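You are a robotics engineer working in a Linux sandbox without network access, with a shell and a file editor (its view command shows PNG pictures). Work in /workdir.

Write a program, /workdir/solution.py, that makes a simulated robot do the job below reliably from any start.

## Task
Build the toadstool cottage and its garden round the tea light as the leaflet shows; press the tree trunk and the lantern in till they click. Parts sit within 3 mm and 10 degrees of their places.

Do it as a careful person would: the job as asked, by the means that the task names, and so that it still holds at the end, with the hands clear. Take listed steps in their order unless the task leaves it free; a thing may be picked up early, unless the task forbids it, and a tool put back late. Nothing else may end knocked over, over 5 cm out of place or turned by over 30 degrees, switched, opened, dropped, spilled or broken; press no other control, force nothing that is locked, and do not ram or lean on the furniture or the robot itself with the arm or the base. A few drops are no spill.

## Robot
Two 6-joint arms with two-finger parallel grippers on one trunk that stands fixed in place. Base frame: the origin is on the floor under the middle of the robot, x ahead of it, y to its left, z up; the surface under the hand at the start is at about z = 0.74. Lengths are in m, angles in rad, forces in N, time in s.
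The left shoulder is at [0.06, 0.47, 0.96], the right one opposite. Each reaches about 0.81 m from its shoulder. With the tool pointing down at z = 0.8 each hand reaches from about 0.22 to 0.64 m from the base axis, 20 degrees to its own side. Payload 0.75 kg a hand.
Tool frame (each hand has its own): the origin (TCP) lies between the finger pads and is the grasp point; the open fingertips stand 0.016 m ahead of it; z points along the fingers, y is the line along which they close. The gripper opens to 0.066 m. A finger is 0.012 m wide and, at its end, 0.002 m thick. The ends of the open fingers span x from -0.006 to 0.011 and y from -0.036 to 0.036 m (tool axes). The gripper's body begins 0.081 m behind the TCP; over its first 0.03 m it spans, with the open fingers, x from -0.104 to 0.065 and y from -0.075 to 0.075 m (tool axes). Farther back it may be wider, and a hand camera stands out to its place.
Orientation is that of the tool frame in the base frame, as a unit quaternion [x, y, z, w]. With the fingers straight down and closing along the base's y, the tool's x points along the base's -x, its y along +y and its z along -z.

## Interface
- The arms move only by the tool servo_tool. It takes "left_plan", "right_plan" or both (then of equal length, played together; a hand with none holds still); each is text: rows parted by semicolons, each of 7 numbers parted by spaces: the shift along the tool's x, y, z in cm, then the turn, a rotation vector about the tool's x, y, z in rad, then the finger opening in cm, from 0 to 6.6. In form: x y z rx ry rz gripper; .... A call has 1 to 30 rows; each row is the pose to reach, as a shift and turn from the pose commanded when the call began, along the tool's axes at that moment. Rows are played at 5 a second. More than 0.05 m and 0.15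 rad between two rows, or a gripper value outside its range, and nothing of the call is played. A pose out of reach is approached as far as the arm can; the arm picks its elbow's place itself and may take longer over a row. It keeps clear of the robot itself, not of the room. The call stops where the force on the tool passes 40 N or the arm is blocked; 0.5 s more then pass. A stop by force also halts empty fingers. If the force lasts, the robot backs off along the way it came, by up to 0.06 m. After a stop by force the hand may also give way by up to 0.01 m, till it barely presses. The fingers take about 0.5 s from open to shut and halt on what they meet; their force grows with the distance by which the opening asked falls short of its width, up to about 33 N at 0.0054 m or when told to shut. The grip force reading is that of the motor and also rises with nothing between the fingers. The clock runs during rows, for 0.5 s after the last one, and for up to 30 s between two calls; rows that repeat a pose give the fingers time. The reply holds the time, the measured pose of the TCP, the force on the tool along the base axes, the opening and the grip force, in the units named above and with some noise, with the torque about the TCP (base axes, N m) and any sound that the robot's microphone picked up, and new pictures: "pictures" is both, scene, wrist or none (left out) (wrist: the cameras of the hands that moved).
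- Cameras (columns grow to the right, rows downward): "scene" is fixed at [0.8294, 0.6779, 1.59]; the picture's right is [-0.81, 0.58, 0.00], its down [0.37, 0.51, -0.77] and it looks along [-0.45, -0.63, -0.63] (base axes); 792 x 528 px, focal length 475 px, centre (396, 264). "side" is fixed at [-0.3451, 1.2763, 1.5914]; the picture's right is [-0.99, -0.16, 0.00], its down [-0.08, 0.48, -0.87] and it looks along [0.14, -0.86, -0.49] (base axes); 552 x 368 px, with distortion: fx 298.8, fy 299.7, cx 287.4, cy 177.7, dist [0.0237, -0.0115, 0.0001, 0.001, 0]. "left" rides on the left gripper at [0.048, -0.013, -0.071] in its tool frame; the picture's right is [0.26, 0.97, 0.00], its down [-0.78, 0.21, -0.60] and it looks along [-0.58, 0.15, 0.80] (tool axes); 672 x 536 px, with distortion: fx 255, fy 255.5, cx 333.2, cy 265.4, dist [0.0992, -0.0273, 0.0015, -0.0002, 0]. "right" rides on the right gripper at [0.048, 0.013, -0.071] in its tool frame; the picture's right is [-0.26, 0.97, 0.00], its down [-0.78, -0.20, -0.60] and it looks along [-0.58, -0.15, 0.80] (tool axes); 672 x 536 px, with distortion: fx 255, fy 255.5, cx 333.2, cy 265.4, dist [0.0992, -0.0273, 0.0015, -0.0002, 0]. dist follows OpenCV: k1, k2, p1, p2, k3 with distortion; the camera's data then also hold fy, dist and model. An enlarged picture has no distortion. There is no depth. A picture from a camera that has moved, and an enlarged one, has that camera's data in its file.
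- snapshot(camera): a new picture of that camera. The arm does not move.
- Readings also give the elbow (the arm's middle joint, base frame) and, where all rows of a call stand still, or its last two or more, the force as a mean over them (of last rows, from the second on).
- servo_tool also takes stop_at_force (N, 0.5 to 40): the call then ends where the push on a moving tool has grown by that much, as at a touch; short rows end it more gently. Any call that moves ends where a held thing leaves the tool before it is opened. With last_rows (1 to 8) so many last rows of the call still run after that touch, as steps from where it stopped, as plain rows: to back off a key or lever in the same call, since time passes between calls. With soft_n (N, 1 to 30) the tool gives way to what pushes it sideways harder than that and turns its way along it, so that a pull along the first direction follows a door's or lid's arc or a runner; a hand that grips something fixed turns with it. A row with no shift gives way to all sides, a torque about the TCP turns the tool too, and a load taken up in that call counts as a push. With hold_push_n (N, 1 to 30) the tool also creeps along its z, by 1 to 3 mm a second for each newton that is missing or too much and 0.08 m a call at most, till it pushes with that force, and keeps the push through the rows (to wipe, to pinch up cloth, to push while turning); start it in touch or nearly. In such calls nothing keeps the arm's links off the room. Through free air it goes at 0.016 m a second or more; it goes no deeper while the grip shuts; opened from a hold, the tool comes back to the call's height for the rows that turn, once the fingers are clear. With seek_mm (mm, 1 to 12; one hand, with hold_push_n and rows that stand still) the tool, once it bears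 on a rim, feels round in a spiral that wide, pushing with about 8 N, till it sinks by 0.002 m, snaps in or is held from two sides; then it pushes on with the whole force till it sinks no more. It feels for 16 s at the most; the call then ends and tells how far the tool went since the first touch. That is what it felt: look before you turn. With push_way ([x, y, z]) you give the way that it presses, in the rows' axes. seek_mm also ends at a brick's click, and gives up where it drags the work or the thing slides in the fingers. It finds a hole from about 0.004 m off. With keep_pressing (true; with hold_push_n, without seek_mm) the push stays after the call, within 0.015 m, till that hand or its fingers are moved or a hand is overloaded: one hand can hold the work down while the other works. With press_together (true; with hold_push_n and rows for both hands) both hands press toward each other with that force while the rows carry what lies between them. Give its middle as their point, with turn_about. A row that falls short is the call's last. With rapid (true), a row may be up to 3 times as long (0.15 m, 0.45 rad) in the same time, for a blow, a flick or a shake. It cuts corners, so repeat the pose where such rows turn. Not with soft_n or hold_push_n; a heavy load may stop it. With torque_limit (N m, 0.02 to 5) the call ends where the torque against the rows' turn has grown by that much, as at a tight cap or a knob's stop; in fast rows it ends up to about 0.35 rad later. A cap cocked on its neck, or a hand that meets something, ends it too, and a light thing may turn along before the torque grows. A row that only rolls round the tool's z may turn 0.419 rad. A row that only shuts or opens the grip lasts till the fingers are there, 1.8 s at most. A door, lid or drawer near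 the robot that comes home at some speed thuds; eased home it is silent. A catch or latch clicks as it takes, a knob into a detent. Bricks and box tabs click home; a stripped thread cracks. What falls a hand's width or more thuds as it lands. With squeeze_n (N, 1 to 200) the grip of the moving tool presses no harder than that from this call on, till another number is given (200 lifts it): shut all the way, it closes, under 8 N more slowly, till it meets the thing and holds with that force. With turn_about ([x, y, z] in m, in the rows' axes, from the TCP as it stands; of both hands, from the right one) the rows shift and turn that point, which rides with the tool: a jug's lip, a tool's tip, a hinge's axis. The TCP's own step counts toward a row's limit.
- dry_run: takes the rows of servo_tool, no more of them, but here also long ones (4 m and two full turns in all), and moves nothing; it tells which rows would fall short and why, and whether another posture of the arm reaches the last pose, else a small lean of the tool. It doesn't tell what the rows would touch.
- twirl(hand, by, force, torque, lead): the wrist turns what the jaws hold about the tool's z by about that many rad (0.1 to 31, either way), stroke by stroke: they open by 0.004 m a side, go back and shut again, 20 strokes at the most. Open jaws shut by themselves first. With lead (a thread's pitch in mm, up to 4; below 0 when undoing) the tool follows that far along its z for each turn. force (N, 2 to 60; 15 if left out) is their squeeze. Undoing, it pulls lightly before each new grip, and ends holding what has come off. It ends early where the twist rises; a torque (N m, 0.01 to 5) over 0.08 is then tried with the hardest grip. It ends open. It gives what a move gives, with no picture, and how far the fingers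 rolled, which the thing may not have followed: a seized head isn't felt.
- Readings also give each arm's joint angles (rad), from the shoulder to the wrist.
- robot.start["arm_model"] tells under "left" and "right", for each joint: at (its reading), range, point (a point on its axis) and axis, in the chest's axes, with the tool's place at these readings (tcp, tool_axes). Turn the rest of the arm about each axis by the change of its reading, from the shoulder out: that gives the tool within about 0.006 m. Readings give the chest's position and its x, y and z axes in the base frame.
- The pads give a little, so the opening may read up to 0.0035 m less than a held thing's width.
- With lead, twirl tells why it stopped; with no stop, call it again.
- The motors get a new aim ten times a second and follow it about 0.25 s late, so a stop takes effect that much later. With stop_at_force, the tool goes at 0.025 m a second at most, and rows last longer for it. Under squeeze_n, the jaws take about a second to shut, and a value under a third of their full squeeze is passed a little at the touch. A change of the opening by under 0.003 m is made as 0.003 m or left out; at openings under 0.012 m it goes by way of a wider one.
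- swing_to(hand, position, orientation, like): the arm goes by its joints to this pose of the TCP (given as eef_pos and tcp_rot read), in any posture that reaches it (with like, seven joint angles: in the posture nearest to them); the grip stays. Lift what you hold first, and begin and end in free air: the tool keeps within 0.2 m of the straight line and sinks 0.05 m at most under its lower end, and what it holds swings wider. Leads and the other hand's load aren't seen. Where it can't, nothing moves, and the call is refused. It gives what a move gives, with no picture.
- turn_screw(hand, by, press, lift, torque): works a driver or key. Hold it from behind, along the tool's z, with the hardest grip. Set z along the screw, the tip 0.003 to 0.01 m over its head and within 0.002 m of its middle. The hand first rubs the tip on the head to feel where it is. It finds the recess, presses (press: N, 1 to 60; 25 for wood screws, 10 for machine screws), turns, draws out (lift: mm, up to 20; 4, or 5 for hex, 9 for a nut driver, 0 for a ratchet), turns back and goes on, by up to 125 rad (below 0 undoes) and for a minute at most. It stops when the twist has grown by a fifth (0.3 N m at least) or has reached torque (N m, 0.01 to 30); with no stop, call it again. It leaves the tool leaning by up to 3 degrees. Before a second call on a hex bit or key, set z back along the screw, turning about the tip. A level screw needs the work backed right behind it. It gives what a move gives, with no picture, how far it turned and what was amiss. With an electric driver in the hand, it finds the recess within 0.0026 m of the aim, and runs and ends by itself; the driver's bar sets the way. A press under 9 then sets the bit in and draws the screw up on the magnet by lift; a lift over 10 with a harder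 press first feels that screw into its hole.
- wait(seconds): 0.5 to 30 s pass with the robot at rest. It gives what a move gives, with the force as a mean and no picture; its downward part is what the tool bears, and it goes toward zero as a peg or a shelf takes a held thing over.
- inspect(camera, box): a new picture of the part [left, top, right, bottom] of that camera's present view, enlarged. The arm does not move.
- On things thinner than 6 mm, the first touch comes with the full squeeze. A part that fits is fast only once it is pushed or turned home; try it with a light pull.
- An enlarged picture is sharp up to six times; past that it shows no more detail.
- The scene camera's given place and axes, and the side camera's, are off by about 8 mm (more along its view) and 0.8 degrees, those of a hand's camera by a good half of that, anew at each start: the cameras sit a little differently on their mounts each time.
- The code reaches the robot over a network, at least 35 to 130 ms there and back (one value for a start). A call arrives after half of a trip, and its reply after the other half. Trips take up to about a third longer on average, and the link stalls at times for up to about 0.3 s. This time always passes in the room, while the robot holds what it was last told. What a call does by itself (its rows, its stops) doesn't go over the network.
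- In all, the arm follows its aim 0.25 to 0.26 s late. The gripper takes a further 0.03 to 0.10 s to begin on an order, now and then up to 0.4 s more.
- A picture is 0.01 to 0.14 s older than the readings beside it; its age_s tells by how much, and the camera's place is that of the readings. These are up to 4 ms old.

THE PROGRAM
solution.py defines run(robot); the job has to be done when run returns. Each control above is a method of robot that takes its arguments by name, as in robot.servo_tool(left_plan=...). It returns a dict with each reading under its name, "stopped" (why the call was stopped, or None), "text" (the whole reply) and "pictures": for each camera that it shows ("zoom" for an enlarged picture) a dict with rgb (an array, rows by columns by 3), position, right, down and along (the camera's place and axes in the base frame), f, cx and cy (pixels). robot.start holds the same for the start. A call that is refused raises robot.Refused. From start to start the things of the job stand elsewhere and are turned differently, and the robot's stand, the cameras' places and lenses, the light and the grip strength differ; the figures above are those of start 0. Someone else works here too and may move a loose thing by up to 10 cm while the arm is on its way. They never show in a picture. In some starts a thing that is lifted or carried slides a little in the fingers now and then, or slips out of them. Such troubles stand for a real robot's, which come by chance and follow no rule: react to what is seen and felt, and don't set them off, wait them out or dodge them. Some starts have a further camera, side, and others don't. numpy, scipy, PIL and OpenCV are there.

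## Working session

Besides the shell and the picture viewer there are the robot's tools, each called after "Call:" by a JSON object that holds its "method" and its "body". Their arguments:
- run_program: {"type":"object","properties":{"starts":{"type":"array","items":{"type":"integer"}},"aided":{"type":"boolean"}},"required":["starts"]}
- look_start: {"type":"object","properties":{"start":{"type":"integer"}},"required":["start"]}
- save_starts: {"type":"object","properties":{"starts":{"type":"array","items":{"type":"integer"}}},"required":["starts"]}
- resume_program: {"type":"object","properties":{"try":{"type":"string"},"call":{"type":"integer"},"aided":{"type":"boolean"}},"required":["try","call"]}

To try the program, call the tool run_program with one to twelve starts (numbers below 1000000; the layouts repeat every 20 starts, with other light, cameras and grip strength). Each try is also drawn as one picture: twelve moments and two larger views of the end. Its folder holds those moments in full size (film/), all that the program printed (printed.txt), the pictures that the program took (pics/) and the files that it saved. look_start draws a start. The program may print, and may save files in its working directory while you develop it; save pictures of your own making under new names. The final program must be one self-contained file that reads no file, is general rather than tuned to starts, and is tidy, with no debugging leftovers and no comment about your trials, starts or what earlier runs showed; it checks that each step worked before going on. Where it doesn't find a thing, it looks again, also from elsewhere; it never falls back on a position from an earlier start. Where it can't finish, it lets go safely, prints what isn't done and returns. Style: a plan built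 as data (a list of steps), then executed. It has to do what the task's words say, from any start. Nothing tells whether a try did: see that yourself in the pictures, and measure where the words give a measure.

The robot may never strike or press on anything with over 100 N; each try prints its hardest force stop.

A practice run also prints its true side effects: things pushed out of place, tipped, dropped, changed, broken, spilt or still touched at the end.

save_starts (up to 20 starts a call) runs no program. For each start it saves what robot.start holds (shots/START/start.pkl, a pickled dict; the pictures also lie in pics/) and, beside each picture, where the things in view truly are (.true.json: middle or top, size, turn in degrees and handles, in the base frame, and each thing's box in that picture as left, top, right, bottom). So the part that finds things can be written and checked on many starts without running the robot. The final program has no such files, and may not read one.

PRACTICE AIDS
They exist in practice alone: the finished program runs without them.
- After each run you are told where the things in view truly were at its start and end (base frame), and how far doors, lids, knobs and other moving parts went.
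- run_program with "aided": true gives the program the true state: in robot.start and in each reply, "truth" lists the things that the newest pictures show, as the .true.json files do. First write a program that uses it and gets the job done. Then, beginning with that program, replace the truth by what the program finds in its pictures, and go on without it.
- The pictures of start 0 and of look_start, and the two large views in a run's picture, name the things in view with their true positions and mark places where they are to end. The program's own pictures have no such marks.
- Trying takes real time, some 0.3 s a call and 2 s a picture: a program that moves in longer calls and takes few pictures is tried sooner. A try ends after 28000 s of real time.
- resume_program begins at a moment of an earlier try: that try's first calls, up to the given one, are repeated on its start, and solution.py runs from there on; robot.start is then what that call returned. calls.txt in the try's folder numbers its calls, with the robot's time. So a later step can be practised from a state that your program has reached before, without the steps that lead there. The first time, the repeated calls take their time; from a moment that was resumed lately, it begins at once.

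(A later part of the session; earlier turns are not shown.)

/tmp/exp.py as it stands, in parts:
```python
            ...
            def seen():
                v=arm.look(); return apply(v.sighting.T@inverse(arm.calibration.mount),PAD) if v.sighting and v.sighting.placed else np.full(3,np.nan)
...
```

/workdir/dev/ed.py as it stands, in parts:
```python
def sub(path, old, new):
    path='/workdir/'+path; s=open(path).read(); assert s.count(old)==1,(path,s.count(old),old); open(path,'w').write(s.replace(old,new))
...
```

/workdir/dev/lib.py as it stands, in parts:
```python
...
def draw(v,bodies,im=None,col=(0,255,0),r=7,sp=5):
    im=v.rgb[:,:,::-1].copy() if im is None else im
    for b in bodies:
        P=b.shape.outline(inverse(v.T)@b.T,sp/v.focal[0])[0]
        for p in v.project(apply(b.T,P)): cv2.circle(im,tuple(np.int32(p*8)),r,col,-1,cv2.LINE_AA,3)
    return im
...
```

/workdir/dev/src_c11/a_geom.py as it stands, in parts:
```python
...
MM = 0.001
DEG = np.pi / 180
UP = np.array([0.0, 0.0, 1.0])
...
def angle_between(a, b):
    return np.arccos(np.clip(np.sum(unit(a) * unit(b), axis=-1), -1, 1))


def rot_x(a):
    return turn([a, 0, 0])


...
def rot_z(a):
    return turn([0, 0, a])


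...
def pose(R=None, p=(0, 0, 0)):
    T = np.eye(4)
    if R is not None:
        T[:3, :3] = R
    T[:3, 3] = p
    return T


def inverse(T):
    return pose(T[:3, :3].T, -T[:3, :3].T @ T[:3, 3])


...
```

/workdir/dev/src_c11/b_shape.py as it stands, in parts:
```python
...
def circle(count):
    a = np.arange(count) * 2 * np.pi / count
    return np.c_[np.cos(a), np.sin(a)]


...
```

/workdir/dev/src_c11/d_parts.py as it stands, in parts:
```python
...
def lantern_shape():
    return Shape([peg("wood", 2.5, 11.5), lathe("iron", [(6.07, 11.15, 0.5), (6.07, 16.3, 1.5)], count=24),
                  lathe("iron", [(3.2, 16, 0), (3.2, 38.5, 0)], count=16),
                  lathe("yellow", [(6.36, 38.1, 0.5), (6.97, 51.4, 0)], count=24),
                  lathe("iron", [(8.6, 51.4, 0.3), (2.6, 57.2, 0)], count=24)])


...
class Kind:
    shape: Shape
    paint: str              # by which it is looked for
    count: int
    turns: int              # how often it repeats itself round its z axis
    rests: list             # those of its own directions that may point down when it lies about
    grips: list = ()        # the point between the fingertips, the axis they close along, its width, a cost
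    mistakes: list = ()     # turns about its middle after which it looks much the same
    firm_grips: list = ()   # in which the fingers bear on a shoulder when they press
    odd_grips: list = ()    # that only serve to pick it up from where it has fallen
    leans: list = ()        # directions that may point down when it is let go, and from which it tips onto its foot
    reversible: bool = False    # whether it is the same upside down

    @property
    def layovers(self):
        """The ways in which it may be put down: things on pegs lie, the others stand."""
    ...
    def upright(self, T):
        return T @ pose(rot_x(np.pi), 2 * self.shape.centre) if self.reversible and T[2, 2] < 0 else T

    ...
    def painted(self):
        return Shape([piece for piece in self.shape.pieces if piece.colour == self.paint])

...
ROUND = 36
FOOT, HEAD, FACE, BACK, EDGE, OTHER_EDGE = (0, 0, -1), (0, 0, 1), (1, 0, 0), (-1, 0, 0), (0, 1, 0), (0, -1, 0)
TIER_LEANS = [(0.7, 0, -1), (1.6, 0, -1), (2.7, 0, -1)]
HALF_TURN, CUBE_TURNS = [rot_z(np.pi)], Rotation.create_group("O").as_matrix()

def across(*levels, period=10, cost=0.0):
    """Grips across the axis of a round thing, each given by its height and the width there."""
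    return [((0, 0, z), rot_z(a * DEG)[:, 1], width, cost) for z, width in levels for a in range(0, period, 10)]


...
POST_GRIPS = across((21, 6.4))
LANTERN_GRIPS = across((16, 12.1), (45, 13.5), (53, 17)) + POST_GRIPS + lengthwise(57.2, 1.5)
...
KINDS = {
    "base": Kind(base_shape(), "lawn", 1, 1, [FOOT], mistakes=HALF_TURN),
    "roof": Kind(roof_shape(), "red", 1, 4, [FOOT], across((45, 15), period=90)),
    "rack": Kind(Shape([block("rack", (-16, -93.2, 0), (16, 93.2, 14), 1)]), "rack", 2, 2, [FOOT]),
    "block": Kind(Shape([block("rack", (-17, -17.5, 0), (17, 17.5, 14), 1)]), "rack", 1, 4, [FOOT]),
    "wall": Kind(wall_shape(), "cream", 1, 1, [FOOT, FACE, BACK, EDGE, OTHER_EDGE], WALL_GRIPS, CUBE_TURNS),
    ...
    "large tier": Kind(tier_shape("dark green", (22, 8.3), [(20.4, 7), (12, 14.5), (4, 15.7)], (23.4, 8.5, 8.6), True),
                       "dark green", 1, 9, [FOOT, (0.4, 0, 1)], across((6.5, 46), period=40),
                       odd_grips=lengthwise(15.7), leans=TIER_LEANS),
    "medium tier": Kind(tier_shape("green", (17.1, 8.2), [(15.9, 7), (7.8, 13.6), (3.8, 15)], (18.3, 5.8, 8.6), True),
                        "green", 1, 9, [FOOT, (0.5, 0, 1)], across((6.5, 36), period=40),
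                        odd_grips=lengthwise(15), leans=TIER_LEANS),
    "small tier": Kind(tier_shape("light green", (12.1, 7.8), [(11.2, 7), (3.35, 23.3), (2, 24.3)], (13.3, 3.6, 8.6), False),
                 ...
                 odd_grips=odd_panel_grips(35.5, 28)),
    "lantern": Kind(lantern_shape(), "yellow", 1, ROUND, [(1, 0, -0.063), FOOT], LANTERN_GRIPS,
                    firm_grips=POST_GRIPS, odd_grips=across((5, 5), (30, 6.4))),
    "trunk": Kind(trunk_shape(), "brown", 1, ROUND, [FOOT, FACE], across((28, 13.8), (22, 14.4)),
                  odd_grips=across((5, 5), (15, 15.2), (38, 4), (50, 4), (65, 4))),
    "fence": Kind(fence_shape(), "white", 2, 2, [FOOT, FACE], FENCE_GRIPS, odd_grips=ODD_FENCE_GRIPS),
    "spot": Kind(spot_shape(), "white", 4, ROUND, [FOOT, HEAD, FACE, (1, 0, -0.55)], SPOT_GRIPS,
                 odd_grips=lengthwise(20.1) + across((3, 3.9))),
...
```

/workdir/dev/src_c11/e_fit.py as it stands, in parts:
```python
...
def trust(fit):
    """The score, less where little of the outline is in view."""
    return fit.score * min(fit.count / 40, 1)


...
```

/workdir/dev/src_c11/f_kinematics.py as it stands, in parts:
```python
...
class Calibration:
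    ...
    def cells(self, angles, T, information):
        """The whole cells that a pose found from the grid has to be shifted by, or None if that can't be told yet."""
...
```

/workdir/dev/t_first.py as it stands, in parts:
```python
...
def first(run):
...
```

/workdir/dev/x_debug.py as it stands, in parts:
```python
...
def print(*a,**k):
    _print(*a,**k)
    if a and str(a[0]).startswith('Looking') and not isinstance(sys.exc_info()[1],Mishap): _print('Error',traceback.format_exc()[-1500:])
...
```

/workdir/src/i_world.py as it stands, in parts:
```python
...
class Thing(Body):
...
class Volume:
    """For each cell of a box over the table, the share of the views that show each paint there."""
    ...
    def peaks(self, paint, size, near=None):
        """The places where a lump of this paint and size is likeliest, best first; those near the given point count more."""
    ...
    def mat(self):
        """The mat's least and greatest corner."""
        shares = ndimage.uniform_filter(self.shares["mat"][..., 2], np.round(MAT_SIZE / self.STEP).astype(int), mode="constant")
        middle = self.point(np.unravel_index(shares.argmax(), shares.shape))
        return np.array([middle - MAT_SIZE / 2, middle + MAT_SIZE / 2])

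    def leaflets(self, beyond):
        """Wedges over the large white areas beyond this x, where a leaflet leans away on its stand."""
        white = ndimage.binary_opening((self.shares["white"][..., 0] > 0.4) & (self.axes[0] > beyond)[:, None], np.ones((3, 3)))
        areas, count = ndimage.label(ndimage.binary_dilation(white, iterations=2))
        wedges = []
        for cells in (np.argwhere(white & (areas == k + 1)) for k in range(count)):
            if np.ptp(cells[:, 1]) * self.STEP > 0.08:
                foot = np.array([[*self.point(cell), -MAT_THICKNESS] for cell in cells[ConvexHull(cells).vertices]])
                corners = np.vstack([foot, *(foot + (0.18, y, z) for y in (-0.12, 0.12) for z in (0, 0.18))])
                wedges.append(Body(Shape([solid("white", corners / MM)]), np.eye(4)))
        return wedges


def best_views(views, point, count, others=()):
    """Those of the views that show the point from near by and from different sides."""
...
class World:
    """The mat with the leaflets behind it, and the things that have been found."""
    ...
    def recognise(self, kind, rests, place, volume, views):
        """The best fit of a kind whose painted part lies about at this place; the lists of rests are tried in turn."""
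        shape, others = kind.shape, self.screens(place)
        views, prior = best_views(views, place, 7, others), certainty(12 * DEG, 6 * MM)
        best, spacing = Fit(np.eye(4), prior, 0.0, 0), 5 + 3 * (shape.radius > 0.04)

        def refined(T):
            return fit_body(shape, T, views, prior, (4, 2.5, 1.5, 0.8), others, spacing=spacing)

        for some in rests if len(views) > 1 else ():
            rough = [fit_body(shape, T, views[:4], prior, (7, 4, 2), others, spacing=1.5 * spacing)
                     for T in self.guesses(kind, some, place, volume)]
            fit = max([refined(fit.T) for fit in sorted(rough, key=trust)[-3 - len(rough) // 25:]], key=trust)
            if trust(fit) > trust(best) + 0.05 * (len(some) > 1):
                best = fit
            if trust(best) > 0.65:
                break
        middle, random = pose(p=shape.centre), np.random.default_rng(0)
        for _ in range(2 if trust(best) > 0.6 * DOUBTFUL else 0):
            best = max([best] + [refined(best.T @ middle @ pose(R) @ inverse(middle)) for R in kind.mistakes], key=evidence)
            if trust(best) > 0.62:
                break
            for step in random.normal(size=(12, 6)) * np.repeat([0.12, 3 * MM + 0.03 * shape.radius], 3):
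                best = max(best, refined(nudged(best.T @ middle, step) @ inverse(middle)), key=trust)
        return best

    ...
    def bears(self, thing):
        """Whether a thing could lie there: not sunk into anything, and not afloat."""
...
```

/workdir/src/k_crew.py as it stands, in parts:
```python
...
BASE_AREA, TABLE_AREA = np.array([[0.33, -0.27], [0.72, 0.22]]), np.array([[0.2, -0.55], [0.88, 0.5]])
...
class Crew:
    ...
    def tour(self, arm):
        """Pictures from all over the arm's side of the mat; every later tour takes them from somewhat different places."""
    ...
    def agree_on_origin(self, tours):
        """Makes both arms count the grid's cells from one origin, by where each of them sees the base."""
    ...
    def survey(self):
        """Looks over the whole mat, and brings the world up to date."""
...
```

```bash
cd /workdir; cat src/g_hand.py src/h_arm.py
```

```text
# ---------------------------------------------------------------- the hand, in millimetres along the tool's axes

def slabs(*levels):
    """A convex piece through rectangles (z, least x, most x, least y, most y)."""
    return solid("dark", [(x, y, z) for z, x0, x1, y0, y1 in levels for x in (x0, x1) for y in (y0, y1)])


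KNUCKLE = (-30, -19.3, 17.6, 4.67, 22.1)
FINGER = Shape([slabs((16.3, -1.75, 8.3, 0, 1.4), KNUCKLE), slabs(KNUCKLE, (-50, -31, 28, 5, 29), (-81, -22, 22, 0, 30))])
PALM = Shape([slabs((-81, -22, 22, -75, 75), (-111, -22, 22, -75, 75)), slabs((-81, -104, -60, -24, 24), (-130, -104, 0, -24, 24)),
              slabs((-67, 52, 58, -26, 26), (-81, 36, 66, -26, 26), (-111, 0, 60, -26, 26)),
              slabs((-100, -32, 32, -38, 38), (-235, -32, 32, -38, 38))])
PAD = np.array([3.3, 0.0, 14.3]) * MM       # the point between the fingertips that grips
WIDE_OPEN = 66 * MM


def fingers(T, opening):
    shut = 1 - opening / WIDE_OPEN
    place = pose(p=(0, opening / 2, shut * (1.44 - 2.8 * shut) * MM))
    return [Body(FINGER, T @ place), Body(FINGER, T @ np.diag([1.0, -1.0, 1.0, 1.0]) @ place)]


def hand(T, opening):
    return [*fingers(T, opening), Body(PALM, T)]

# ---------------------------------------------------------------- an arm and its camera

SHOULDER_HEIGHT, MAT_HEIGHT = 0.96, 0.749           # above the floor; the mat's only roughly
ROW_SHIFT, ROW_TURN, MOST_ROWS = 0.04, 0.13, 30
REST = np.array([0.0, -0.3, 1.85, 0.0, 1.4, 0.0])
STIFFNESS = np.array([165.0, 335.0, 335.0, 60.0, 125.0, 60.0])      # of the joints, in N m per rad
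STAND_EDGE = 0.128, -0.105      # x and z of the stand's upper front edge from a shoulder, with a margin
PALM_OUTLINE = np.vstack([PALM.points, np.random.default_rng(0).permutation(PALM.wire)[:40]])
FOREARM_SHAPE = Shape([lathe("dark", [(38, -30, 0), (38, 300, 0)], count=8)])


class Mishap(Exception):
    """Something has not gone as planned."""


class NoWay(Mishap):
    """An arm can't get to a place, and hasn't moved."""


def sag(angles):
    """How far the joints would hang below their aims without friction."""
    return np.array([0, 0.041, 0.027, 0.15, 0.07, 0]) * levers(angles)


def friction(angles):
    """How far a moving joint trails its aim."""
    return np.array([0.0024, 0, 0.007, 0.0028, 0.0035, 0.0035]) + np.array([0, 0.028, 0, 0, 0, 0]) * levers(angles)


def clears_stand(angles):
    """Whether the hand keeps off the robot's own stand."""
    T = forward(angles)
    x, z = (T[..., k, :3] @ PALM_OUTLINE.T + T[..., k, 3:] for k in (0, 2))
    return ((x > STAND_EDGE[0]) | (z > STAND_EDGE[1])).all(-1)


def leaning(azimuth, tilt, roll=0.0):
    """The tool's axes when it points down, leaning toward the azimuth, with its camera behind at no roll."""
    return spin(2, azimuth) @ spin(1, -np.asarray(tilt)) @ np.diag([-1.0, 1.0, -1.0]) @ spin(2, roll)


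def sideways(shift, axis):
    return shift - axis * (shift @ axis)


def damped(shift, axis):
    """A correction that takes small misses for what they mostly are: the motors' chance."""
    aside = sideways(shift, axis)
    return shift - np.clip(0.35 * aside, -0.3 * MM, 0.3 * MM) - axis * np.clip(0.6 * shift @ axis, -1.2 * MM, 1.2 * MM)


def rows_between(angles):
    """How many rows each step from one set of angles to the next takes."""
    steps = differences(forward(angles[1:]), forward(angles[:-1]))
    return np.maximum(norm(steps[:, :3]) / ROW_TURN, norm(steps[:, 3:]) / ROW_SHIFT)


def eased(path):
    """Rows of angles along a polygon of angles, speeding up and slowing down gently."""
    if len(path) < 2:
        return []
    fine = np.vstack([path[0], *(np.linspace(a, b, 12)[1:] for a, b in zip(path, path[1:]))])
    length = np.r_[0, np.cumsum(rows_between(fine) + 1e-9)]
    count = int(np.ceil(length[-1])) + 2
    speeds = np.minimum(np.minimum(np.arange(1, count + 1), np.arange(count, 0, -1)), 3)
    while length[-1] * speeds.max() / speeds.sum() > 1:
        speeds = np.insert(speeds, len(speeds) // 2, speeds.max())
    stations = np.cumsum(speeds) / speeds.sum() * length[-1]
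    return np.array([np.interp(stations, length, column) for column in fine.T]).T


class Arm:
    def __init__(self, robot, side):
        self.robot, self.side = robot, side
        self.sign = 1 if side == "right" else -1
        self.socket = np.array([0.06, -0.47 * self.sign, SHOULDER_HEIGHT])      # the shoulder as the robot itself reckons
        self.held, self.grip, self.width = None, np.eye(4), 0.0     # the thing in the hand, its pose in the tool's frame
        self.heard = ""
        self.read(robot.start)
        self.aim, self.aim_known, self.span = self.angles.copy(), False, WIDE_OPEN
        self.pull = np.zeros(6)                                     # how far the aims lead the joints against friction
        self.senses = np.ones(6)                                    # in which the joints turn as the tool comes to its place
        mount = inverse(shifted(forward(self.angles), self.socket)) @ given_pose(robot.start["pictures"][side])
        self.calibration = Calibration(self.socket - MAT_HEIGHT * UP, mount)
        self.mat_colours = []

    def read(self, reply):
        turned = Rotation.from_quat(reply[self.side + "_tcp_rot"]).as_matrix()
        self.angles = backward(pose(turned, reply[self.side + "_eef_pos"] - self.socket))
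        if np.isnan(self.angles).any():
            self.angles = np.delete(reply[self.side + "_joint angles"], 2) * (self.sign, 1, 1, self.sign, 1, self.sign)
        self.opening = reply[self.side + "_opening"]
        self.force = np.array(reply.get(self.side + "_mean force", reply[self.side + "_ft_force"]))
        self.torque = np.array(reply[self.side + "_ft_torque"])
        self.reply, self.heard = reply, self.heard + str(reply.get("heard", ""))
        if self.held:
            self.held.T = self.tool @ self.grip

    def order(self, control, **arguments):
        """Calls one of the robot's moving controls."""
        try:
            self.read(control(**arguments))
        except self.robot.Refused as refusal:
            raise Mishap(f"a move of the {self.side} arm was refused: {refusal}") from refusal
        trouble = self.reply["stopped"] or ("out of reach" in self.reply["text"] and "a pose is out of reach")
        if trouble:
            self.aim, self.aim_known = self.angles - sag(self.angles), False
            raise Mishap(f"the {self.side} arm was stopped: {trouble}")

    @property
    def tool(self):
        return self.calibration.tool(self.angles)

    @property
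    def holds(self):
        """Whether the thing that was taken is still between the fingers."""
        return bool(self.held) and self.opening > min(self.width / 2, 5 * MM)

    @property
    def rests(self):
        return np.abs(self.aim - REST).max() < 0.1

    def bodies(self, angles=None, opening=None):
        """The fingers, the palm and the forearm at these readings."""
        angles = self.angles if angles is None else angles
        _, axes, points = chain(angles)
        forearm = self.calibration.shoulder @ pose(shortest_turn(UP, axes[3]), points[2])
        return [*hand(self.calibration.tool(angles), self.opening if opening is None else opening), Body(FOREARM_SHAPE, forearm)]

    def swing(self, aim):
        """Goes by the joints to an aim that is given outright, after which the arm's aim is known again."""
        T, a = shifted(forward(aim), self.socket), aim
        self.order(self.robot.swing_to, hand=self.side, position=T[:3, 3].tolist(),
                   orientation=Rotation.from_matrix(T[:3, :3]).as_quat().tolist(),
                   like=[self.sign * a[0], a[1], 0.0, a[2], self.sign * a[3], a[4], self.sign * a[5]])
        self.aim, self.aim_known = np.array(aim), True

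    def play(self, aims, span=None, **options):
        """Plays rows of aims, with the fingers asked to this span."""
        aims = np.vstack([self.aim, *aims])
        if np.isnan(aims).any():
            raise Mishap("a pose is out of reach")
        aims = np.vstack([np.linspace(a, b, int(rows / 1.08) + 2)[1:] for a, b, rows in zip(aims, aims[1:], rows_between(aims))])
        self.span = self.span if span is None else span
        for first in range(0, len(aims), MOST_ROWS):
            part, last = aims[first:first + MOST_ROWS], first + MOST_ROWS >= len(aims)
            steps = differences(inverse(forward(self.aim)) @ forward(part), np.eye(4))
            rows = np.c_[steps[:, 3:] * 100, steps[:, :3], np.full(len(part), self.span * 100)]
            plan = "; ".join(" ".join(f"{v:.5f}" for v in row) for row in rows)
            self.order(self.robot.servo_tool, **{self.side + "_plan": plan}, **options if last else {})
            for aim, limit in zip(part, friction(part)):
                self.aim, self.pull = aim, np.clip(self.pull + aim - self.aim, -limit, limit)

    def glide(self, shifts, point):
        """Aims that shift a point which rides with the tool, while the commanded turn stays as it is."""
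        local, lag = apply(inverse(self.tool), point), self.aim - self.angles
        T = np.tile(forward(self.aim), (len(shifts), 1, 1))
        for _ in range(3):
            tools = self.calibration.tool(backward(T) - lag)
            T[:, :3, 3] += (point + shifts - tools[:, :3, :3] @ local - tools[:, :3, 3]) @ self.calibration.shoulder[:3, :3]
        return backward(T)

    def heading(self, angles, shift):
        """How the joints turn from these readings when the tool is shifted."""
        tool = self.calibration.tool(angles)
        return self.calibration.angles(shifted(tool, shift)) - self.calibration.angles(tool)

    def take_up(self, senses):
        """How much farther the aims have to lead if the shoulder is to turn back, with the joints in these senses."""
        lead = senses * friction(self.aim) - self.pull
        return lead * (abs(lead[1]) > 0.008)

    def approach(self, aim, axis):
        """Rows that come down the axis to an aim from beyond the joints' friction, which then holds them back alike each time."""
        back = -self.senses * np.maximum(np.abs(20 * self.heading(aim, MM * axis)), 2 * friction(aim) + (0.007, 0.016, 0.012, 0, 0, 0))
        wrists = chain(np.array([aim, aim + back]))[2][:, -1]
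        shares = [1, 1, 1, 0.75, 0.52, 0.35, 0.22, 0.12, 0.05, 0, 0, 0]
        return backward(np.array([shifted(forward(aim), (wrists[1] - wrists[0]) * share) for share in shares]))

    def descent(self, tool, axis):
        """Rows that bring the tool down the axis to about this pose."""
        angles = self.calibration.angles(tool)
        if np.isnan(angles).any():
            raise NoWay(f"a pose is out of the {self.side} arm's reach")
        self.senses = np.where(self.heading(angles, -MM * axis) < 0, -1, 1)
        return self.approach(angles - sag(angles) + friction(angles) * self.senses, axis)[1:]

    def correct(self, twist, shift, point, axis):
        """Comes down the axis anew, turned about the point and shifted."""
        if twist.any():
            goal = pose(turn(twist), point + shift) @ shifted(self.tool, -point)
            aim = self.aim + self.calibration.angles(goal) - self.calibration.angles(self.tool)
        else:
            aim = self.glide(shift[None], point)[0]
        self.play(self.approach(aim + self.take_up(self.senses), axis))

    def settle(self, step, point, axis, tolerance):
        """Turns the tool about the point and shifts it by the step, over again till the readings tell that it has arrived."""
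        local, goal, twist = apply(inverse(self.tool), point), point + step[3:], step[:3]
        for attempt in range(8):
            self.correct(twist, damped(goal - point, axis), point, axis)
            point, twist = apply(self.tool, local), np.zeros(3)
            if norm(sideways(goal - point, axis)) < tolerance * (1 + 0.08 * attempt) and abs((goal - point) @ axis) < 3 * MM:
                break

    def slide(self, shift, point, pace=2 * MM, **options):
        """Goes straight by the shift."""
        count = int(norm(shift) / pace) + 1
        aims = self.glide(np.outer(np.minimum(np.arange(1, count + 3) / count, 1), shift), point)
        self.play(aims + self.take_up(np.clip((aims[-1] - self.aim) / 0.003, -1, 1)), **options)

    def press(self, force, point):
        """Loads each joint so that the tool, which is in touch, presses at the point with this force and no other."""
        T, axes, points = chain(self.angles)
        wanted = np.cross(axes, apply(T @ inverse(self.tool), point) - points) @ force
        present = -np.cross(axes, T[:3, 3] - points) @ self.force - axes @ self.torque
        self.play(self.aim + np.outer([0.35, 0.7, 1, 1, 1], 0.85 * (wanted - present) / STIFFNESS))

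    def look(self):
        """A picture from the hand, located by the grid as far as that shows."""
        if self.side not in self.reply["pictures"] or self.reply is self.robot.start:
            self.play([self.aim], pictures="wrist")
        picture = self.reply["pictures"].pop(self.side)
        expected, covariance = self.calibration.expect(self.angles)
        view = self.view = View(picture, expected)
        view.angles, view.opening, view.sighting = self.angles, self.opening, None
        doubt = np.sqrt(np.diag(covariance))
        found = fit_grid(view, (3 * doubt[:3].max() + 0.01, 3 * doubt[5] + 2 * MM))
        if found:
            view.sighting = Sighting(self.angles, *found[:2])
            self.calibration.learn(view.sighting)
            self.mat_colours.append(found[2])
        return self.locate(view)

    def foresee(self, tool):
        """The view, without a picture of its own, that the camera would have with the tool at this pose."""
        view = View(self.robot.start["pictures"][self.side], tool @ self.calibration.mount)
        view.screens = fingers(tool, self.opening)
        return view

    def locate(self, view):
        """Gives the view the pose that the grid and the calibration agree on."""
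        view.T, covariance = self.calibration.expect(view.angles)
        if view.sighting and view.sighting.placed:
            information, miss = view.sighting.information, difference(view.sighting.T, view.T)
            view.T = nudged(view.T, np.linalg.solve(np.linalg.inv(covariance) + information, information @ miss))
        if self.mat_colours:
            view.balance = MAT_COLOUR / np.median(self.mat_colours[:20], axis=0)
        view.tool = view.T @ inverse(self.calibration.mount)
        view.screens = fingers(view.tool, view.opening)
        return view

    def enlarge(self, points, border=1.25):
        """An enlarged picture round these points, from where the last picture was taken."""
        view = self.view
        pixels = view.project(np.reshape(points, (-1, 3)))
        middle, extent = (pixels.min(0) + pixels.max(0)) / 2, np.ptp(pixels, axis=0) * border
        size = view.size * np.clip((extent / view.size).max(), 1 / 6, 1)
        corner = np.clip(middle - size / 2, 0, view.size - size)
        box = np.r_[corner, corner + size].round().astype(int).tolist()
        picture = self.robot.inspect(camera=self.side, box=box)["pictures"]["zoom"]
        close = View(picture, view.T @ inverse(view.given) @ given_pose(picture))
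        close.balance, close.screens = view.balance, view.screens
        return close
```

```bash
cd /workdir; cat /tmp/o1.txt /tmp/o2.txt | sort | cut -c1-250
```

```text
024_start20 33s 21 lack [] [] leaflets 1
024_start21 29s 21 lack [] [] leaflets 1
024_start22 32s 21 lack [] [] leaflets 1
024_start23 33s 21 lack [] [] leaflets 1
024_start24 34s 21 lack [] [] leaflets 1
024_start28 42s 21 lack [] [] leaflets 1
024_start31 42s 21 lack [] [] leaflets [([641.0, -541.0, -9.0], [956.0, 128.0, 171.0]), ([773.0, -541.0, -9.0], [1040.0, -133.0, 171.0])]
024_start33 42s 21 lack [] [] leaflets 1
025_start25 31s 21 lack [] [] leaflets 1
025_start26 46s 21 lack [] [] leaflets 1
025_start27 33s 21 lack [] [] leaflets 1
025_start29 42s 21 lack [] ['spot e=0.7 tilt 7/0'] leaflets 1
025_start30 41s 21 lack [] [] leaflets 1
025_start32 70s 20 lack ['lantern'] [] leaflets 1
025_start34 32s 21 lack [] [] leaflets 1
025_start35 40s 21 lack [] [] leaflets 1
025_start36 32s 21 lack [] [] leaflets 1
025_start37 42s 21 lack [] [] leaflets 1
025_start38 40s 21 lack [] [] leaflets 1
025_start39 46s 21 lack [] [] leaflets [([713.0, -88.0, -9.0], [1040.0, 449.0, 171.0]), ([743.0, -217.0, -9.0], [971.0, 110.0, 171.0])]
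026_start40 32s 21 lack [] [] leaflets 1
026_start43 37s 21 lack [] [] leaflets 1
026_start45 59s 21 lack [] [] leaflets 1
026_start46 32s 21 lack [] [] leaflets 1
026_start47 36s 21 lack [] [] leaflets 1
026_start49 30s 21 lack [] [] leaflets 1
026_start51 46s 21 lack [] [] leaflets 1
026_start52 40s 21 lack [] [] leaflets 1
026_start55 43s 21 lack [] [] leaflets 1
026_start56 83s 21 lack [] ['spot e=0.5 tilt 8/0'] leaflets 1
026_start58 41s 21 lack [] [] leaflets 1
026_start59 46s 21 lack [] [] leaflets 1
027_start61 34s 21 lack [] [] leaflets 1
027_start62 34s 21 lack [] [] leaflets 1
027_start64 48s 21 lack [] [] leaflets 1
027_start66 33s 21 lack [] [] leaflets [([665.0, 107.0, -9.0], [857.0, 428.0, 171.0]), ([683.0, -358.0, -9.0], [977.0, 308.0, 171.0])]
027_start67 53s 21 lack [] [] leaflets 1
027_start68 43s 21 lack [] [] leaflets 1
027_start70 31s 21 lack [] [] leaflets 1
027_start71 41s 21 lack [] ['medium tier e=6.6 tilt 163/18'] leaflets [([644.0, -529.0, -9.0], [956.0, 140.0, 171.0]), ([767.0, -535.0, -9.0], [1037.0, -133.0, 171.0])]
027_start73 32s 21 lack [] [] leaflets 1
027_start74 49s 21 lack [] [] leaflets 1
027_start76 36s 21 lack [] [] leaflets 1
027_start77 39s 21 lack [] [] leaflets 1
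028_start80 36s 21 lack [] [] leaflets 1
028_start81 41s 21 lack [] [] leaflets 1
028_start82 34s 21 lack [] [] leaflets 1
028_start83 35s 21 lack [] [] leaflets 1
028_start84 36s 21 lack [] [] leaflets 1
028_start85 35s 21 lack [] [] leaflets 1
028_start86 32s 21 lack [] [] leaflets 1
028_start87 55s 21 lack [] [] leaflets [([644.0, -364.0, -9.0], [1010.0, 302.0, 171.0]), ([695.0, -217.0, -9.0], [956.0, 125.0, 171.0])]
028_start88 47s 21 lack [] [] leaflets 1
028_start89 45s 21 lack [] [] leaflets 1
028_start90 51s 21 lack [] [] leaflets 1
028_start91 46s 21 lack [] [] leaflets [([644.0, -544.0, -9.0], [968.0, 128.0, 171.0]), ([773.0, -544.0, -9.0], [1043.0, -139.0, 171.0])]
```

```bash
cd /workdir; grep -a "SURVEY" runs/025_start32/printed.txt | cut -c1-200; cat > /tmp/t.py <<'EOF'
import sys; sys.path.insert(0,'/workdir/dev')
from t_first import *
run,part=sys.argv[1:3]
b,V=first(run)
old=World.candidates; seen=[]
def cand(s,name,count,volume,views,taken):
    k=KINDS[name]
    if name==part: print(name,count,'peaks',np.round(volume.peaks(k.paint,k.painted.high-k.painted.low)[:8]*1e3).tolist())
    for f in old(s,name,count,volume,views,taken):
        if name==part: t=Thing(name,f.T); seen.append(t); print('  ',t.centre*1e3,'tilt %.0f'%(angle_between(t.T[:3,2],UP)/DEG),'%.2f %.2f'%(trust(f),f.score),f.count,s.bears(t))
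        yield f
World.candidates=cand
b.survey(); W=b.world; views=V['left']+V['right']
p=seen[0].centre if len(sys.argv)<4 else np.array(eval(sys.argv[3]))*MM
vs=best_views(views,p,5); ims=[draw(w,[seen[0]],r=5,sp=10) for w in [upright(v,p,0.11,300) for v in vs]]; ims+=[np.zeros((300,300,3),'u1')]*(5-len(ims))
cv2.imwrite(f'/tmp/{run}.png',np.hstack(ims))
g=Volume(views,TABLE_AREA,MM); im=np.uint8(255*np.clip(g.shares['white'][...,0],0,1)); im=cv2.cvtColor(im,cv2.COLOR_GRAY2BGR); im=cv2.resize(im,None,fx=3,fy=3)
for k,l in enumerate(W.leaflets):
  for p in l.shape.points: cv2.circle(im,(int((p[1]+0.55)*1e3),int((p[0]-0.2)*1e3)),3,(0,255*k,255),-1)
cv2.imwrite(f'/tmp/{run}_g.png',im)
EOF
(dev/py /tmp/t.py 025_start32 lantern > /tmp/o1.txt 2>&1 &); dev/py /tmp/t.py 027_start71 "medium tier"; dev/py /tmp/t.py 027_start66 "wall"; cat /tmp/o1.txt; dev/py -c "
import cv2,numpy as np
a=[cv2.imread(f'/tmp/{r}.png') for r in ('025_start32','027_start71')]; g=cv2.imread('/tmp/027_start66_g.png')[380:]; g=np.pad(g,((0,0),(0,1500-g.shape[1]),(0,0))); cv2.imwrite('/tmp/a.png',np.vstack(a+[g]))"
```

```text
[32] SURVEY new: 21 lack [] moved []
[294] SURVEY new: [('roof', [404.0, -215.0, 25.0])] lack [] moved [('rack', 1.7), ('block', 2.5), ('lantern', 2.3)]
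[897] SURVEY new: [('lantern', [494.0, -58.0, 39.0])] lack [] moved [('base', 2.8), ('tea light', 2.5), ('wall', 2.5), ('door', 3.0), ('window', 2.3), ('window', 2.7), ('roof', 2.4), ('spot', 2.7), ('
[954] SURVEY new: [('lantern', [493.0, -58.0, 39.0])] lack [] moved []
[1014] SURVEY new: [('lantern', [493.0, -58.0, 39.0])] lack [] moved []
[1068] SURVEY new: [('lantern', [493.0, -58.0, 39.0])] lack [] moved [('rack', 2.7), ('roof', 1.7), ('spot', 2.0), ('spot', 1.9), ('spot', 2.2), ('spot', 2.0), ('medium tier', 1.8), ('small tier', 2.0
[1123] SURVEY new: [('lantern', [493.0, -58.0, 39.0])] lack [] moved [('window', 1.5), ('roof', 1.7), ('spot', 1.8), ('spot', 1.8), ('spot', 2.2), ('spot', 2.1), ('trunk', 1.6), ('large tier', 1.9), (
[1194] SURVEY new: [] lack [] moved []
medium tier 1 peaks [[602.0, -166.0, 0.0], [593.0, 275.0, 15.0], [455.0, 167.0, 9.0]]
   [ 602.94 -167.4    -3.3 ] tilt 163 0.66 0.66 150 True
wall 1 peaks [[338.0, -1.0, 36.0], [260.0, -472.0, 54.0], [239.0, -28.0, 12.0], [299.0, -247.0, 54.0], [239.0, 179.0, 54.0], [287.0, 422.0, -6.0], [233.0, 287.0, -6.0], [656.0, 209.0, -6.0]]
   [337.     8.83  24.87] tilt 0 0.65 0.65 321 True
lantern 1 peaks [[665.0, -136.0, -3.0], [653.0, -151.0, 15.0], [620.0, -175.0, 54.0], [623.0, -202.0, 54.0], [635.0, -184.0, 39.0], [590.0, -199.0, 54.0]]
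   [ 658.83 -152.8    -2.93] tilt 86 0.35 0.35 188 True
   [ 653.91 -157.95    0.42] tilt 95 0.16 0.16 202 True
   [ 613.59 -188.98   54.05] tilt 85 0.07 0.07 215 False
   [ 617.14 -182.45   42.28] tilt 84 0.07 0.07 226 False
   [ 632.53 -186.52   25.36] tilt 91 0.08 0.08 216 True
   [ 587.29 -219.75   64.12] tilt 92 0.09 0.09 231 False
```

View /tmp/a.png

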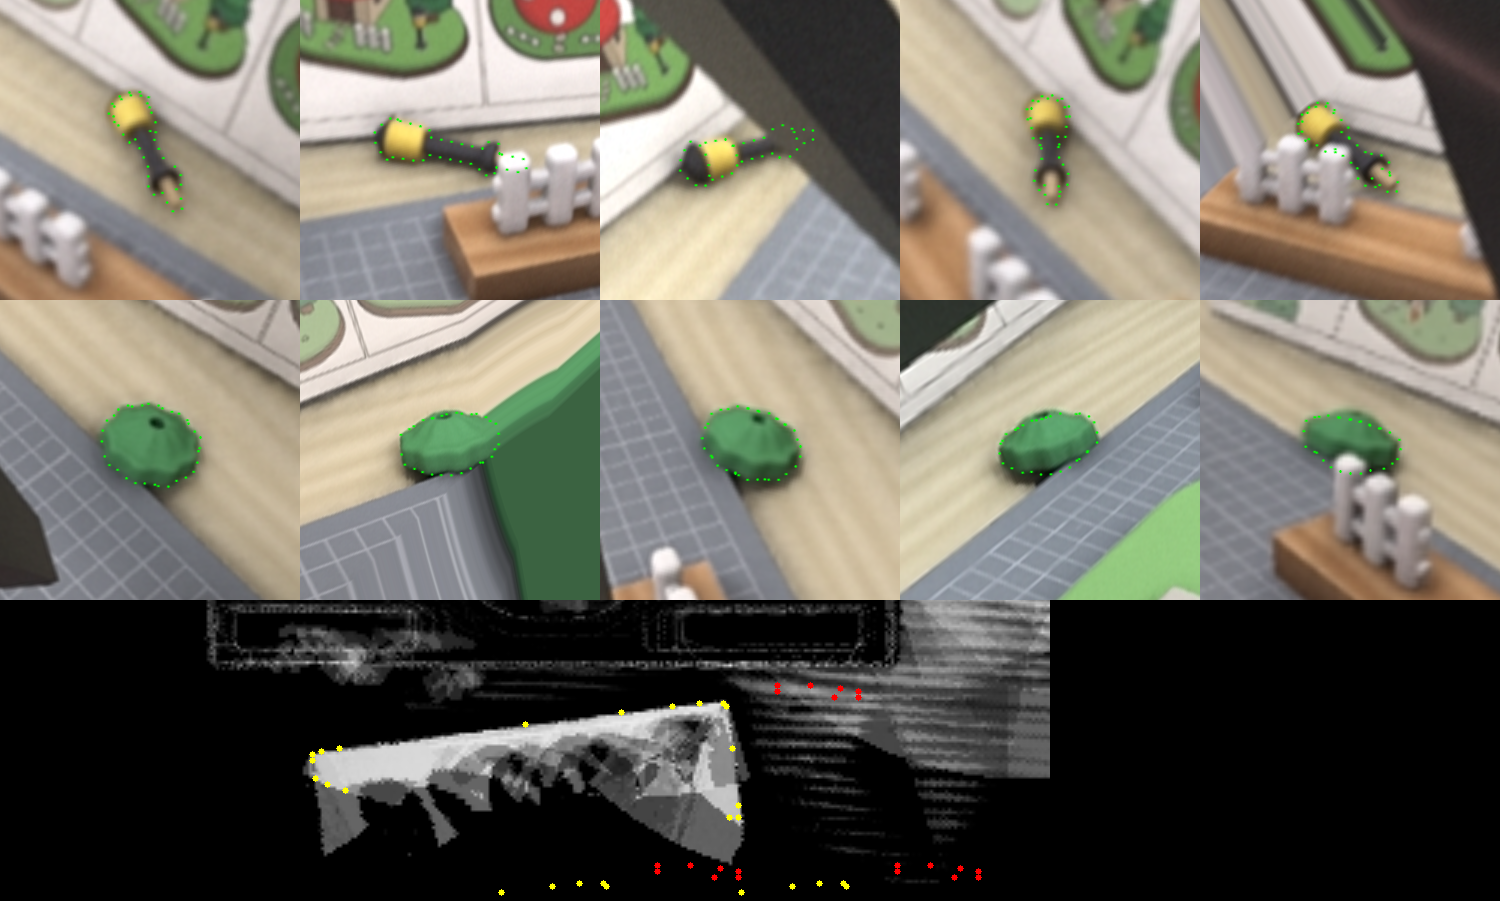

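```bash
cd /workdir; grep -a "lantern" runs/025_start32/printed.txt | head -8 | cut -c1-200; grep -a "medium tier" runs/027_start71/printed.txt | head -8 | cut -c1-200
```

```text
[32] PICK lantern right [ 658.87 -152.85   -2.95] tilt 35 w 13.6 open 20.1 q [ 0.46  1.15  0.77  0.24  0.63 -0.75]
[34]   m1 lantern s=0.73 n=486 d(  1.4   0.2  -0.5)mm (  0.6  -0.5   2.1)deg doubt 0.81
[36]   m2 lantern s=0.75 n=788 d( -0.7   0.3   0.9)mm ( -1.0   0.7  -1.0)deg doubt 0.49
[41]   m3 lantern s=0.75 n=416 d( -0.1  -0.0   0.2)mm ( -0.1   0.1  -0.2)deg doubt 0.43
[44]   m4 lantern s=0.82 n=381 d(  0.0  -0.2   0.8)mm ( -0.4   0.3  -0.2)deg doubt 0.58
[44] PLACE lantern [360.    40.46   5.33] tilt 35 drop 0 open 27.5 q [ 0.97  0.94  1.17  0.59  0.6  -1.02]
[46]   m5 lantern s=0.79 n=381 d(  0.0  -0.1   0.2)mm ( -0.2  -0.0   0.0)deg doubt 0.66
[294] SURVEY new: [('roof', [404.0, -215.0, 25.0])] lack [] moved [('rack', 1.7), ('block', 2.5), ('lantern', 2.3)]
[984] ===== 11 medium tier real 4293 clock 2777.0
[984] PICK medium tier right [ 605.19 -166.91    3.02] tilt 19 w 36.0 open 47.0 q [ 0.4   1.    0.96  0.35  0.94 -0.26]
[988]   m195 medium tier s=0.84 n=398 d( -0.0   0.1   0.1)mm (  1.7   1.5  -0.4)deg doubt 0.15
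[991]   m196 medium tier s=0.87 n=751 d(  0.1  -0.0   0.1)mm ( -0.3  -0.5   0.2)deg doubt 0.07
[993]   m197 medium tier s=0.90 n=406 d(  0.0   0.0   0.0)mm ( -0.2  -0.2  -0.0)deg doubt 0.16
[998]   m198 medium tier s=0.90 n=414 d( -0.1  -0.0   0.0)mm (  0.0  -0.0   0.1)deg doubt 0.16
[1001]   m199 medium tier s=0.91 n=384 d( -0.6  -0.0   0.5)mm ( -0.2   0.3  -0.1)deg doubt 0.18
[1001] PLACE medium tier [ 500.21 -143.87   55.96] tilt 31 drop 0 open 45.8 q [ 0.41  0.7   1.4   0.71  0.98 -1.57]
```

```bash
cd /workdir; python3 - <<'EOF'
import sys; sys.path.insert(0,'/workdir/dev')
from ed import *
sub('src/d_parts.py','''    "lantern": Kind(lantern_shape(), "yellow", 1, ROUND, [(1, 0, -0.063), FOOT], LANTERN_GRIPS,
                    firm_grips=POST_GRIPS, odd_grips=across((5, 5), (30, 6.4))),
''','')
sub('src/d_parts.py','''    "spot": Kind(''','''    "lantern": Kind(lantern_shape(), "yellow", 1, ROUND, [(1, 0, -0.063), FOOT], LANTERN_GRIPS,
                    firm_grips=POST_GRIPS, odd_grips=across((5, 5), (30, 6.4))),
    "spot": Kind(''')
sub('src/d_parts.py','HALF_TURN, CUBE_TURNS = [rot_z(np.pi)], Rotation.create_group("O").as_matrix()',
'HALF_TURN, CUBE_TURNS = [pose(rot_z(np.pi))], [pose(R) for R in Rotation.create_group("O").as_matrix()]\nTIER_FLIP = [pose(rot_x(np.pi), (0, 0, -5 * MM))]')
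sub('src/d_parts.py','mistakes: list = ()     # turns about its middle after which it looks much the same','mistakes: list = ()     # motions about its middle after which it looks much the same')
sub('src/d_parts.py','across((6.5, 46), period=40),\n','across((6.5, 46), period=40), TIER_FLIP,\n')
sub('src/d_parts.py','across((6.5, 36), period=40),\n','across((6.5, 36), period=40), TIER_FLIP,\n')
sub('src/i_world.py','refined(best.T @ middle @ pose(R) @ inverse(middle)) for R in kind.mistakes','refined(best.T @ middle @ T @ inverse(middle)) for T in kind.mistakes')
sub('src/i_world.py','''        white = ndimage.binary_opening((self.shares["white"][..., 0] > 0.4) & (self.axes[0] > beyond)[:, None], np.ones((3, 3)))
''','''        share = self.shares["white"][..., 0]
        white = ndimage.binary_opening((share > 0.4) & (self.axes[0] > beyond)[:, None], np.ones((3, 3)))
''')
sub('src/i_world.py','''if np.ptp(cells[:, 1]) * self.STEP > 0.08:''','''if np.ptp(cells[:, 1]) * self.STEP > 0.08 and (share[tuple(cells.T)] > 0.65).mean() > 0.15:''')
EOF
(dev/py /tmp/t.py 025_start32 lantern > /tmp/o1.txt 2>&1 &); dev/py /tmp/t.py 027_start71 "medium tier"; sleep 25; cat /tmp/o1.txt
cat > /tmp/t2.py <<'EOF'
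import sys; sys.path.insert(0,'/workdir/dev')
from t_first import *
for run in sys.argv[1:]:
    b,V=first(run); tours=[b.tour(a) for a in b.arms]; b.agree_on_origin(tours); g=Volume(tours[0]+tours[1],TABLE_AREA,MM); mat=g.mat()
    share=g.shares['white'][...,0]; white=ndimage.binary_opening((share>0.4)&(g.axes[0]>mat[1,0]+0.01)[:,None],np.ones((3,3))); areas,count=ndimage.label(ndimage.binary_dilation(white,iterations=2)); out=[]
    for k in range(count):
        c=np.argwhere(white&(areas==k+1))
        if np.ptp(c[:,1])*3>80: out.append('%dmm n%d %.2f'%(np.ptp(c[:,1])*3,len(c),(share[tuple(c.T)]>0.65).mean()))
    print(run,out,flush=True)
EOF
(timeout 450 dev/py /tmp/t2.py $(awk 'NR%2==0' /tmp/ok.txt | tac) > /tmp/o1.txt 2>&1 &); timeout 450 dev/py /tmp/t2.py $(awk 'NR%2==1' /tmp/ok.txt | tac) > /tmp/o2.txt 2>&1; sort /tmp/o1.txt /tmp/o2.txt | paste - - -
```

```text
medium tier 1 peaks [[602.0, -166.0, 0.0], [593.0, 275.0, 15.0], [455.0, 167.0, 9.0]]
   [ 605.13 -167.18    3.02] tilt 17 0.64 0.64 210 True
024_start20 ['459mm n2796 0.83']	024_start22 ['111mm n267 0.75']	024_start24 ['423mm n1909 0.68']
024_start31 ['429mm n2651 0.60', '168mm n909 0.80']	025_start25 ['327mm n1386 0.84']	025_start26 ['429mm n2213 0.70']
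025_start27 ['423mm n3682 0.60']	025_start29 ['378mm n1533 0.88']	025_start30 ['417mm n1621 0.83']
025_start32 ['426mm n1807 0.73']	025_start34 ['426mm n2304 0.62']	025_start35 ['327mm n1409 0.80']
025_start36 ['345mm n1578 0.76']	025_start37 ['420mm n1404 0.93']	025_start38 ['426mm n1890 0.68']
025_start39 ['297mm n1284 0.75', '87mm n360 0.97']	026_start40 ['459mm n2722 0.81']	026_start43 ['411mm n1886 0.72']
026_start45 ['339mm n1504 0.85']	026_start46 ['429mm n1962 0.70']	026_start47 ['435mm n3163 0.60']
026_start49 ['420mm n1605 0.87']	026_start51 ['432mm n3663 0.63']	026_start52 ['426mm n1863 0.69']
026_start55 ['312mm n1361 0.80']	026_start56 ['438mm n3041 0.79']	026_start58 ['426mm n2057 0.68']
026_start59 ['417mm n1366 0.73']	027_start61 ['420mm n2365 0.54']	027_start62 ['84mm n152 0.78']
027_start64 ['423mm n2151 0.69']	027_start66 ['81mm n87 0.00', '426mm n2004 0.65']	027_start67 ['426mm n3244 0.57']
027_start68 ['420mm n1835 0.69']	027_start70 ['420mm n1626 0.81']	027_start71 ['429mm n2495 0.61', '162mm n811 0.84']
027_start73 ['426mm n1627 0.79']	027_start74 ['426mm n2235 0.62']	027_start76 ['333mm n1330 0.75']
027_start77 ['420mm n1387 0.92']	028_start80 ['453mm n2939 0.79']	028_start81 ['423mm n2530 0.52']
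028_start82 ['108mm n238 0.78']	028_start83 ['411mm n1866 0.78']	028_start84 ['423mm n2024 0.69']
028_start85 ['315mm n1267 0.82']	028_start86 ['429mm n1960 0.70']	028_start87 ['426mm n3273 0.61', '102mm n328 0.42']
028_start88 ['420mm n2028 0.71']	028_start89 ['417mm n1535 0.86']	028_start90 ['420mm n1574 0.82']
028_start91 ['432mm n2575 0.66', '165mm n901 0.94']		
```

```bash
cd /workdir; dev/py /tmp/t.py 025_start32 lantern; dev/go
```

```text
lantern 1 peaks [[665.0, -136.0, -3.0], [653.0, -151.0, 15.0], [620.0, -175.0, 54.0], [623.0, -202.0, 54.0], [635.0, -184.0, 39.0], [590.0, -199.0, 54.0]]
   [ 658.89 -152.86   -2.95] tilt 86 0.42 0.42 149 True
   [ 658.96 -152.78   -3.18] tilt 86 0.40 0.40 173 True
   [ 613.59 -188.98   54.05] tilt 85 0.07 0.07 215 False
   [ 628.32 -199.84   34.21] tilt 4 0.07 0.07 217 True
   [ 630.3  -188.62   26.12] tilt 91 0.06 0.06 212 True
   [ 587.29 -219.75   64.12] tilt 92 0.09 0.09 231 False
2709 lines
```

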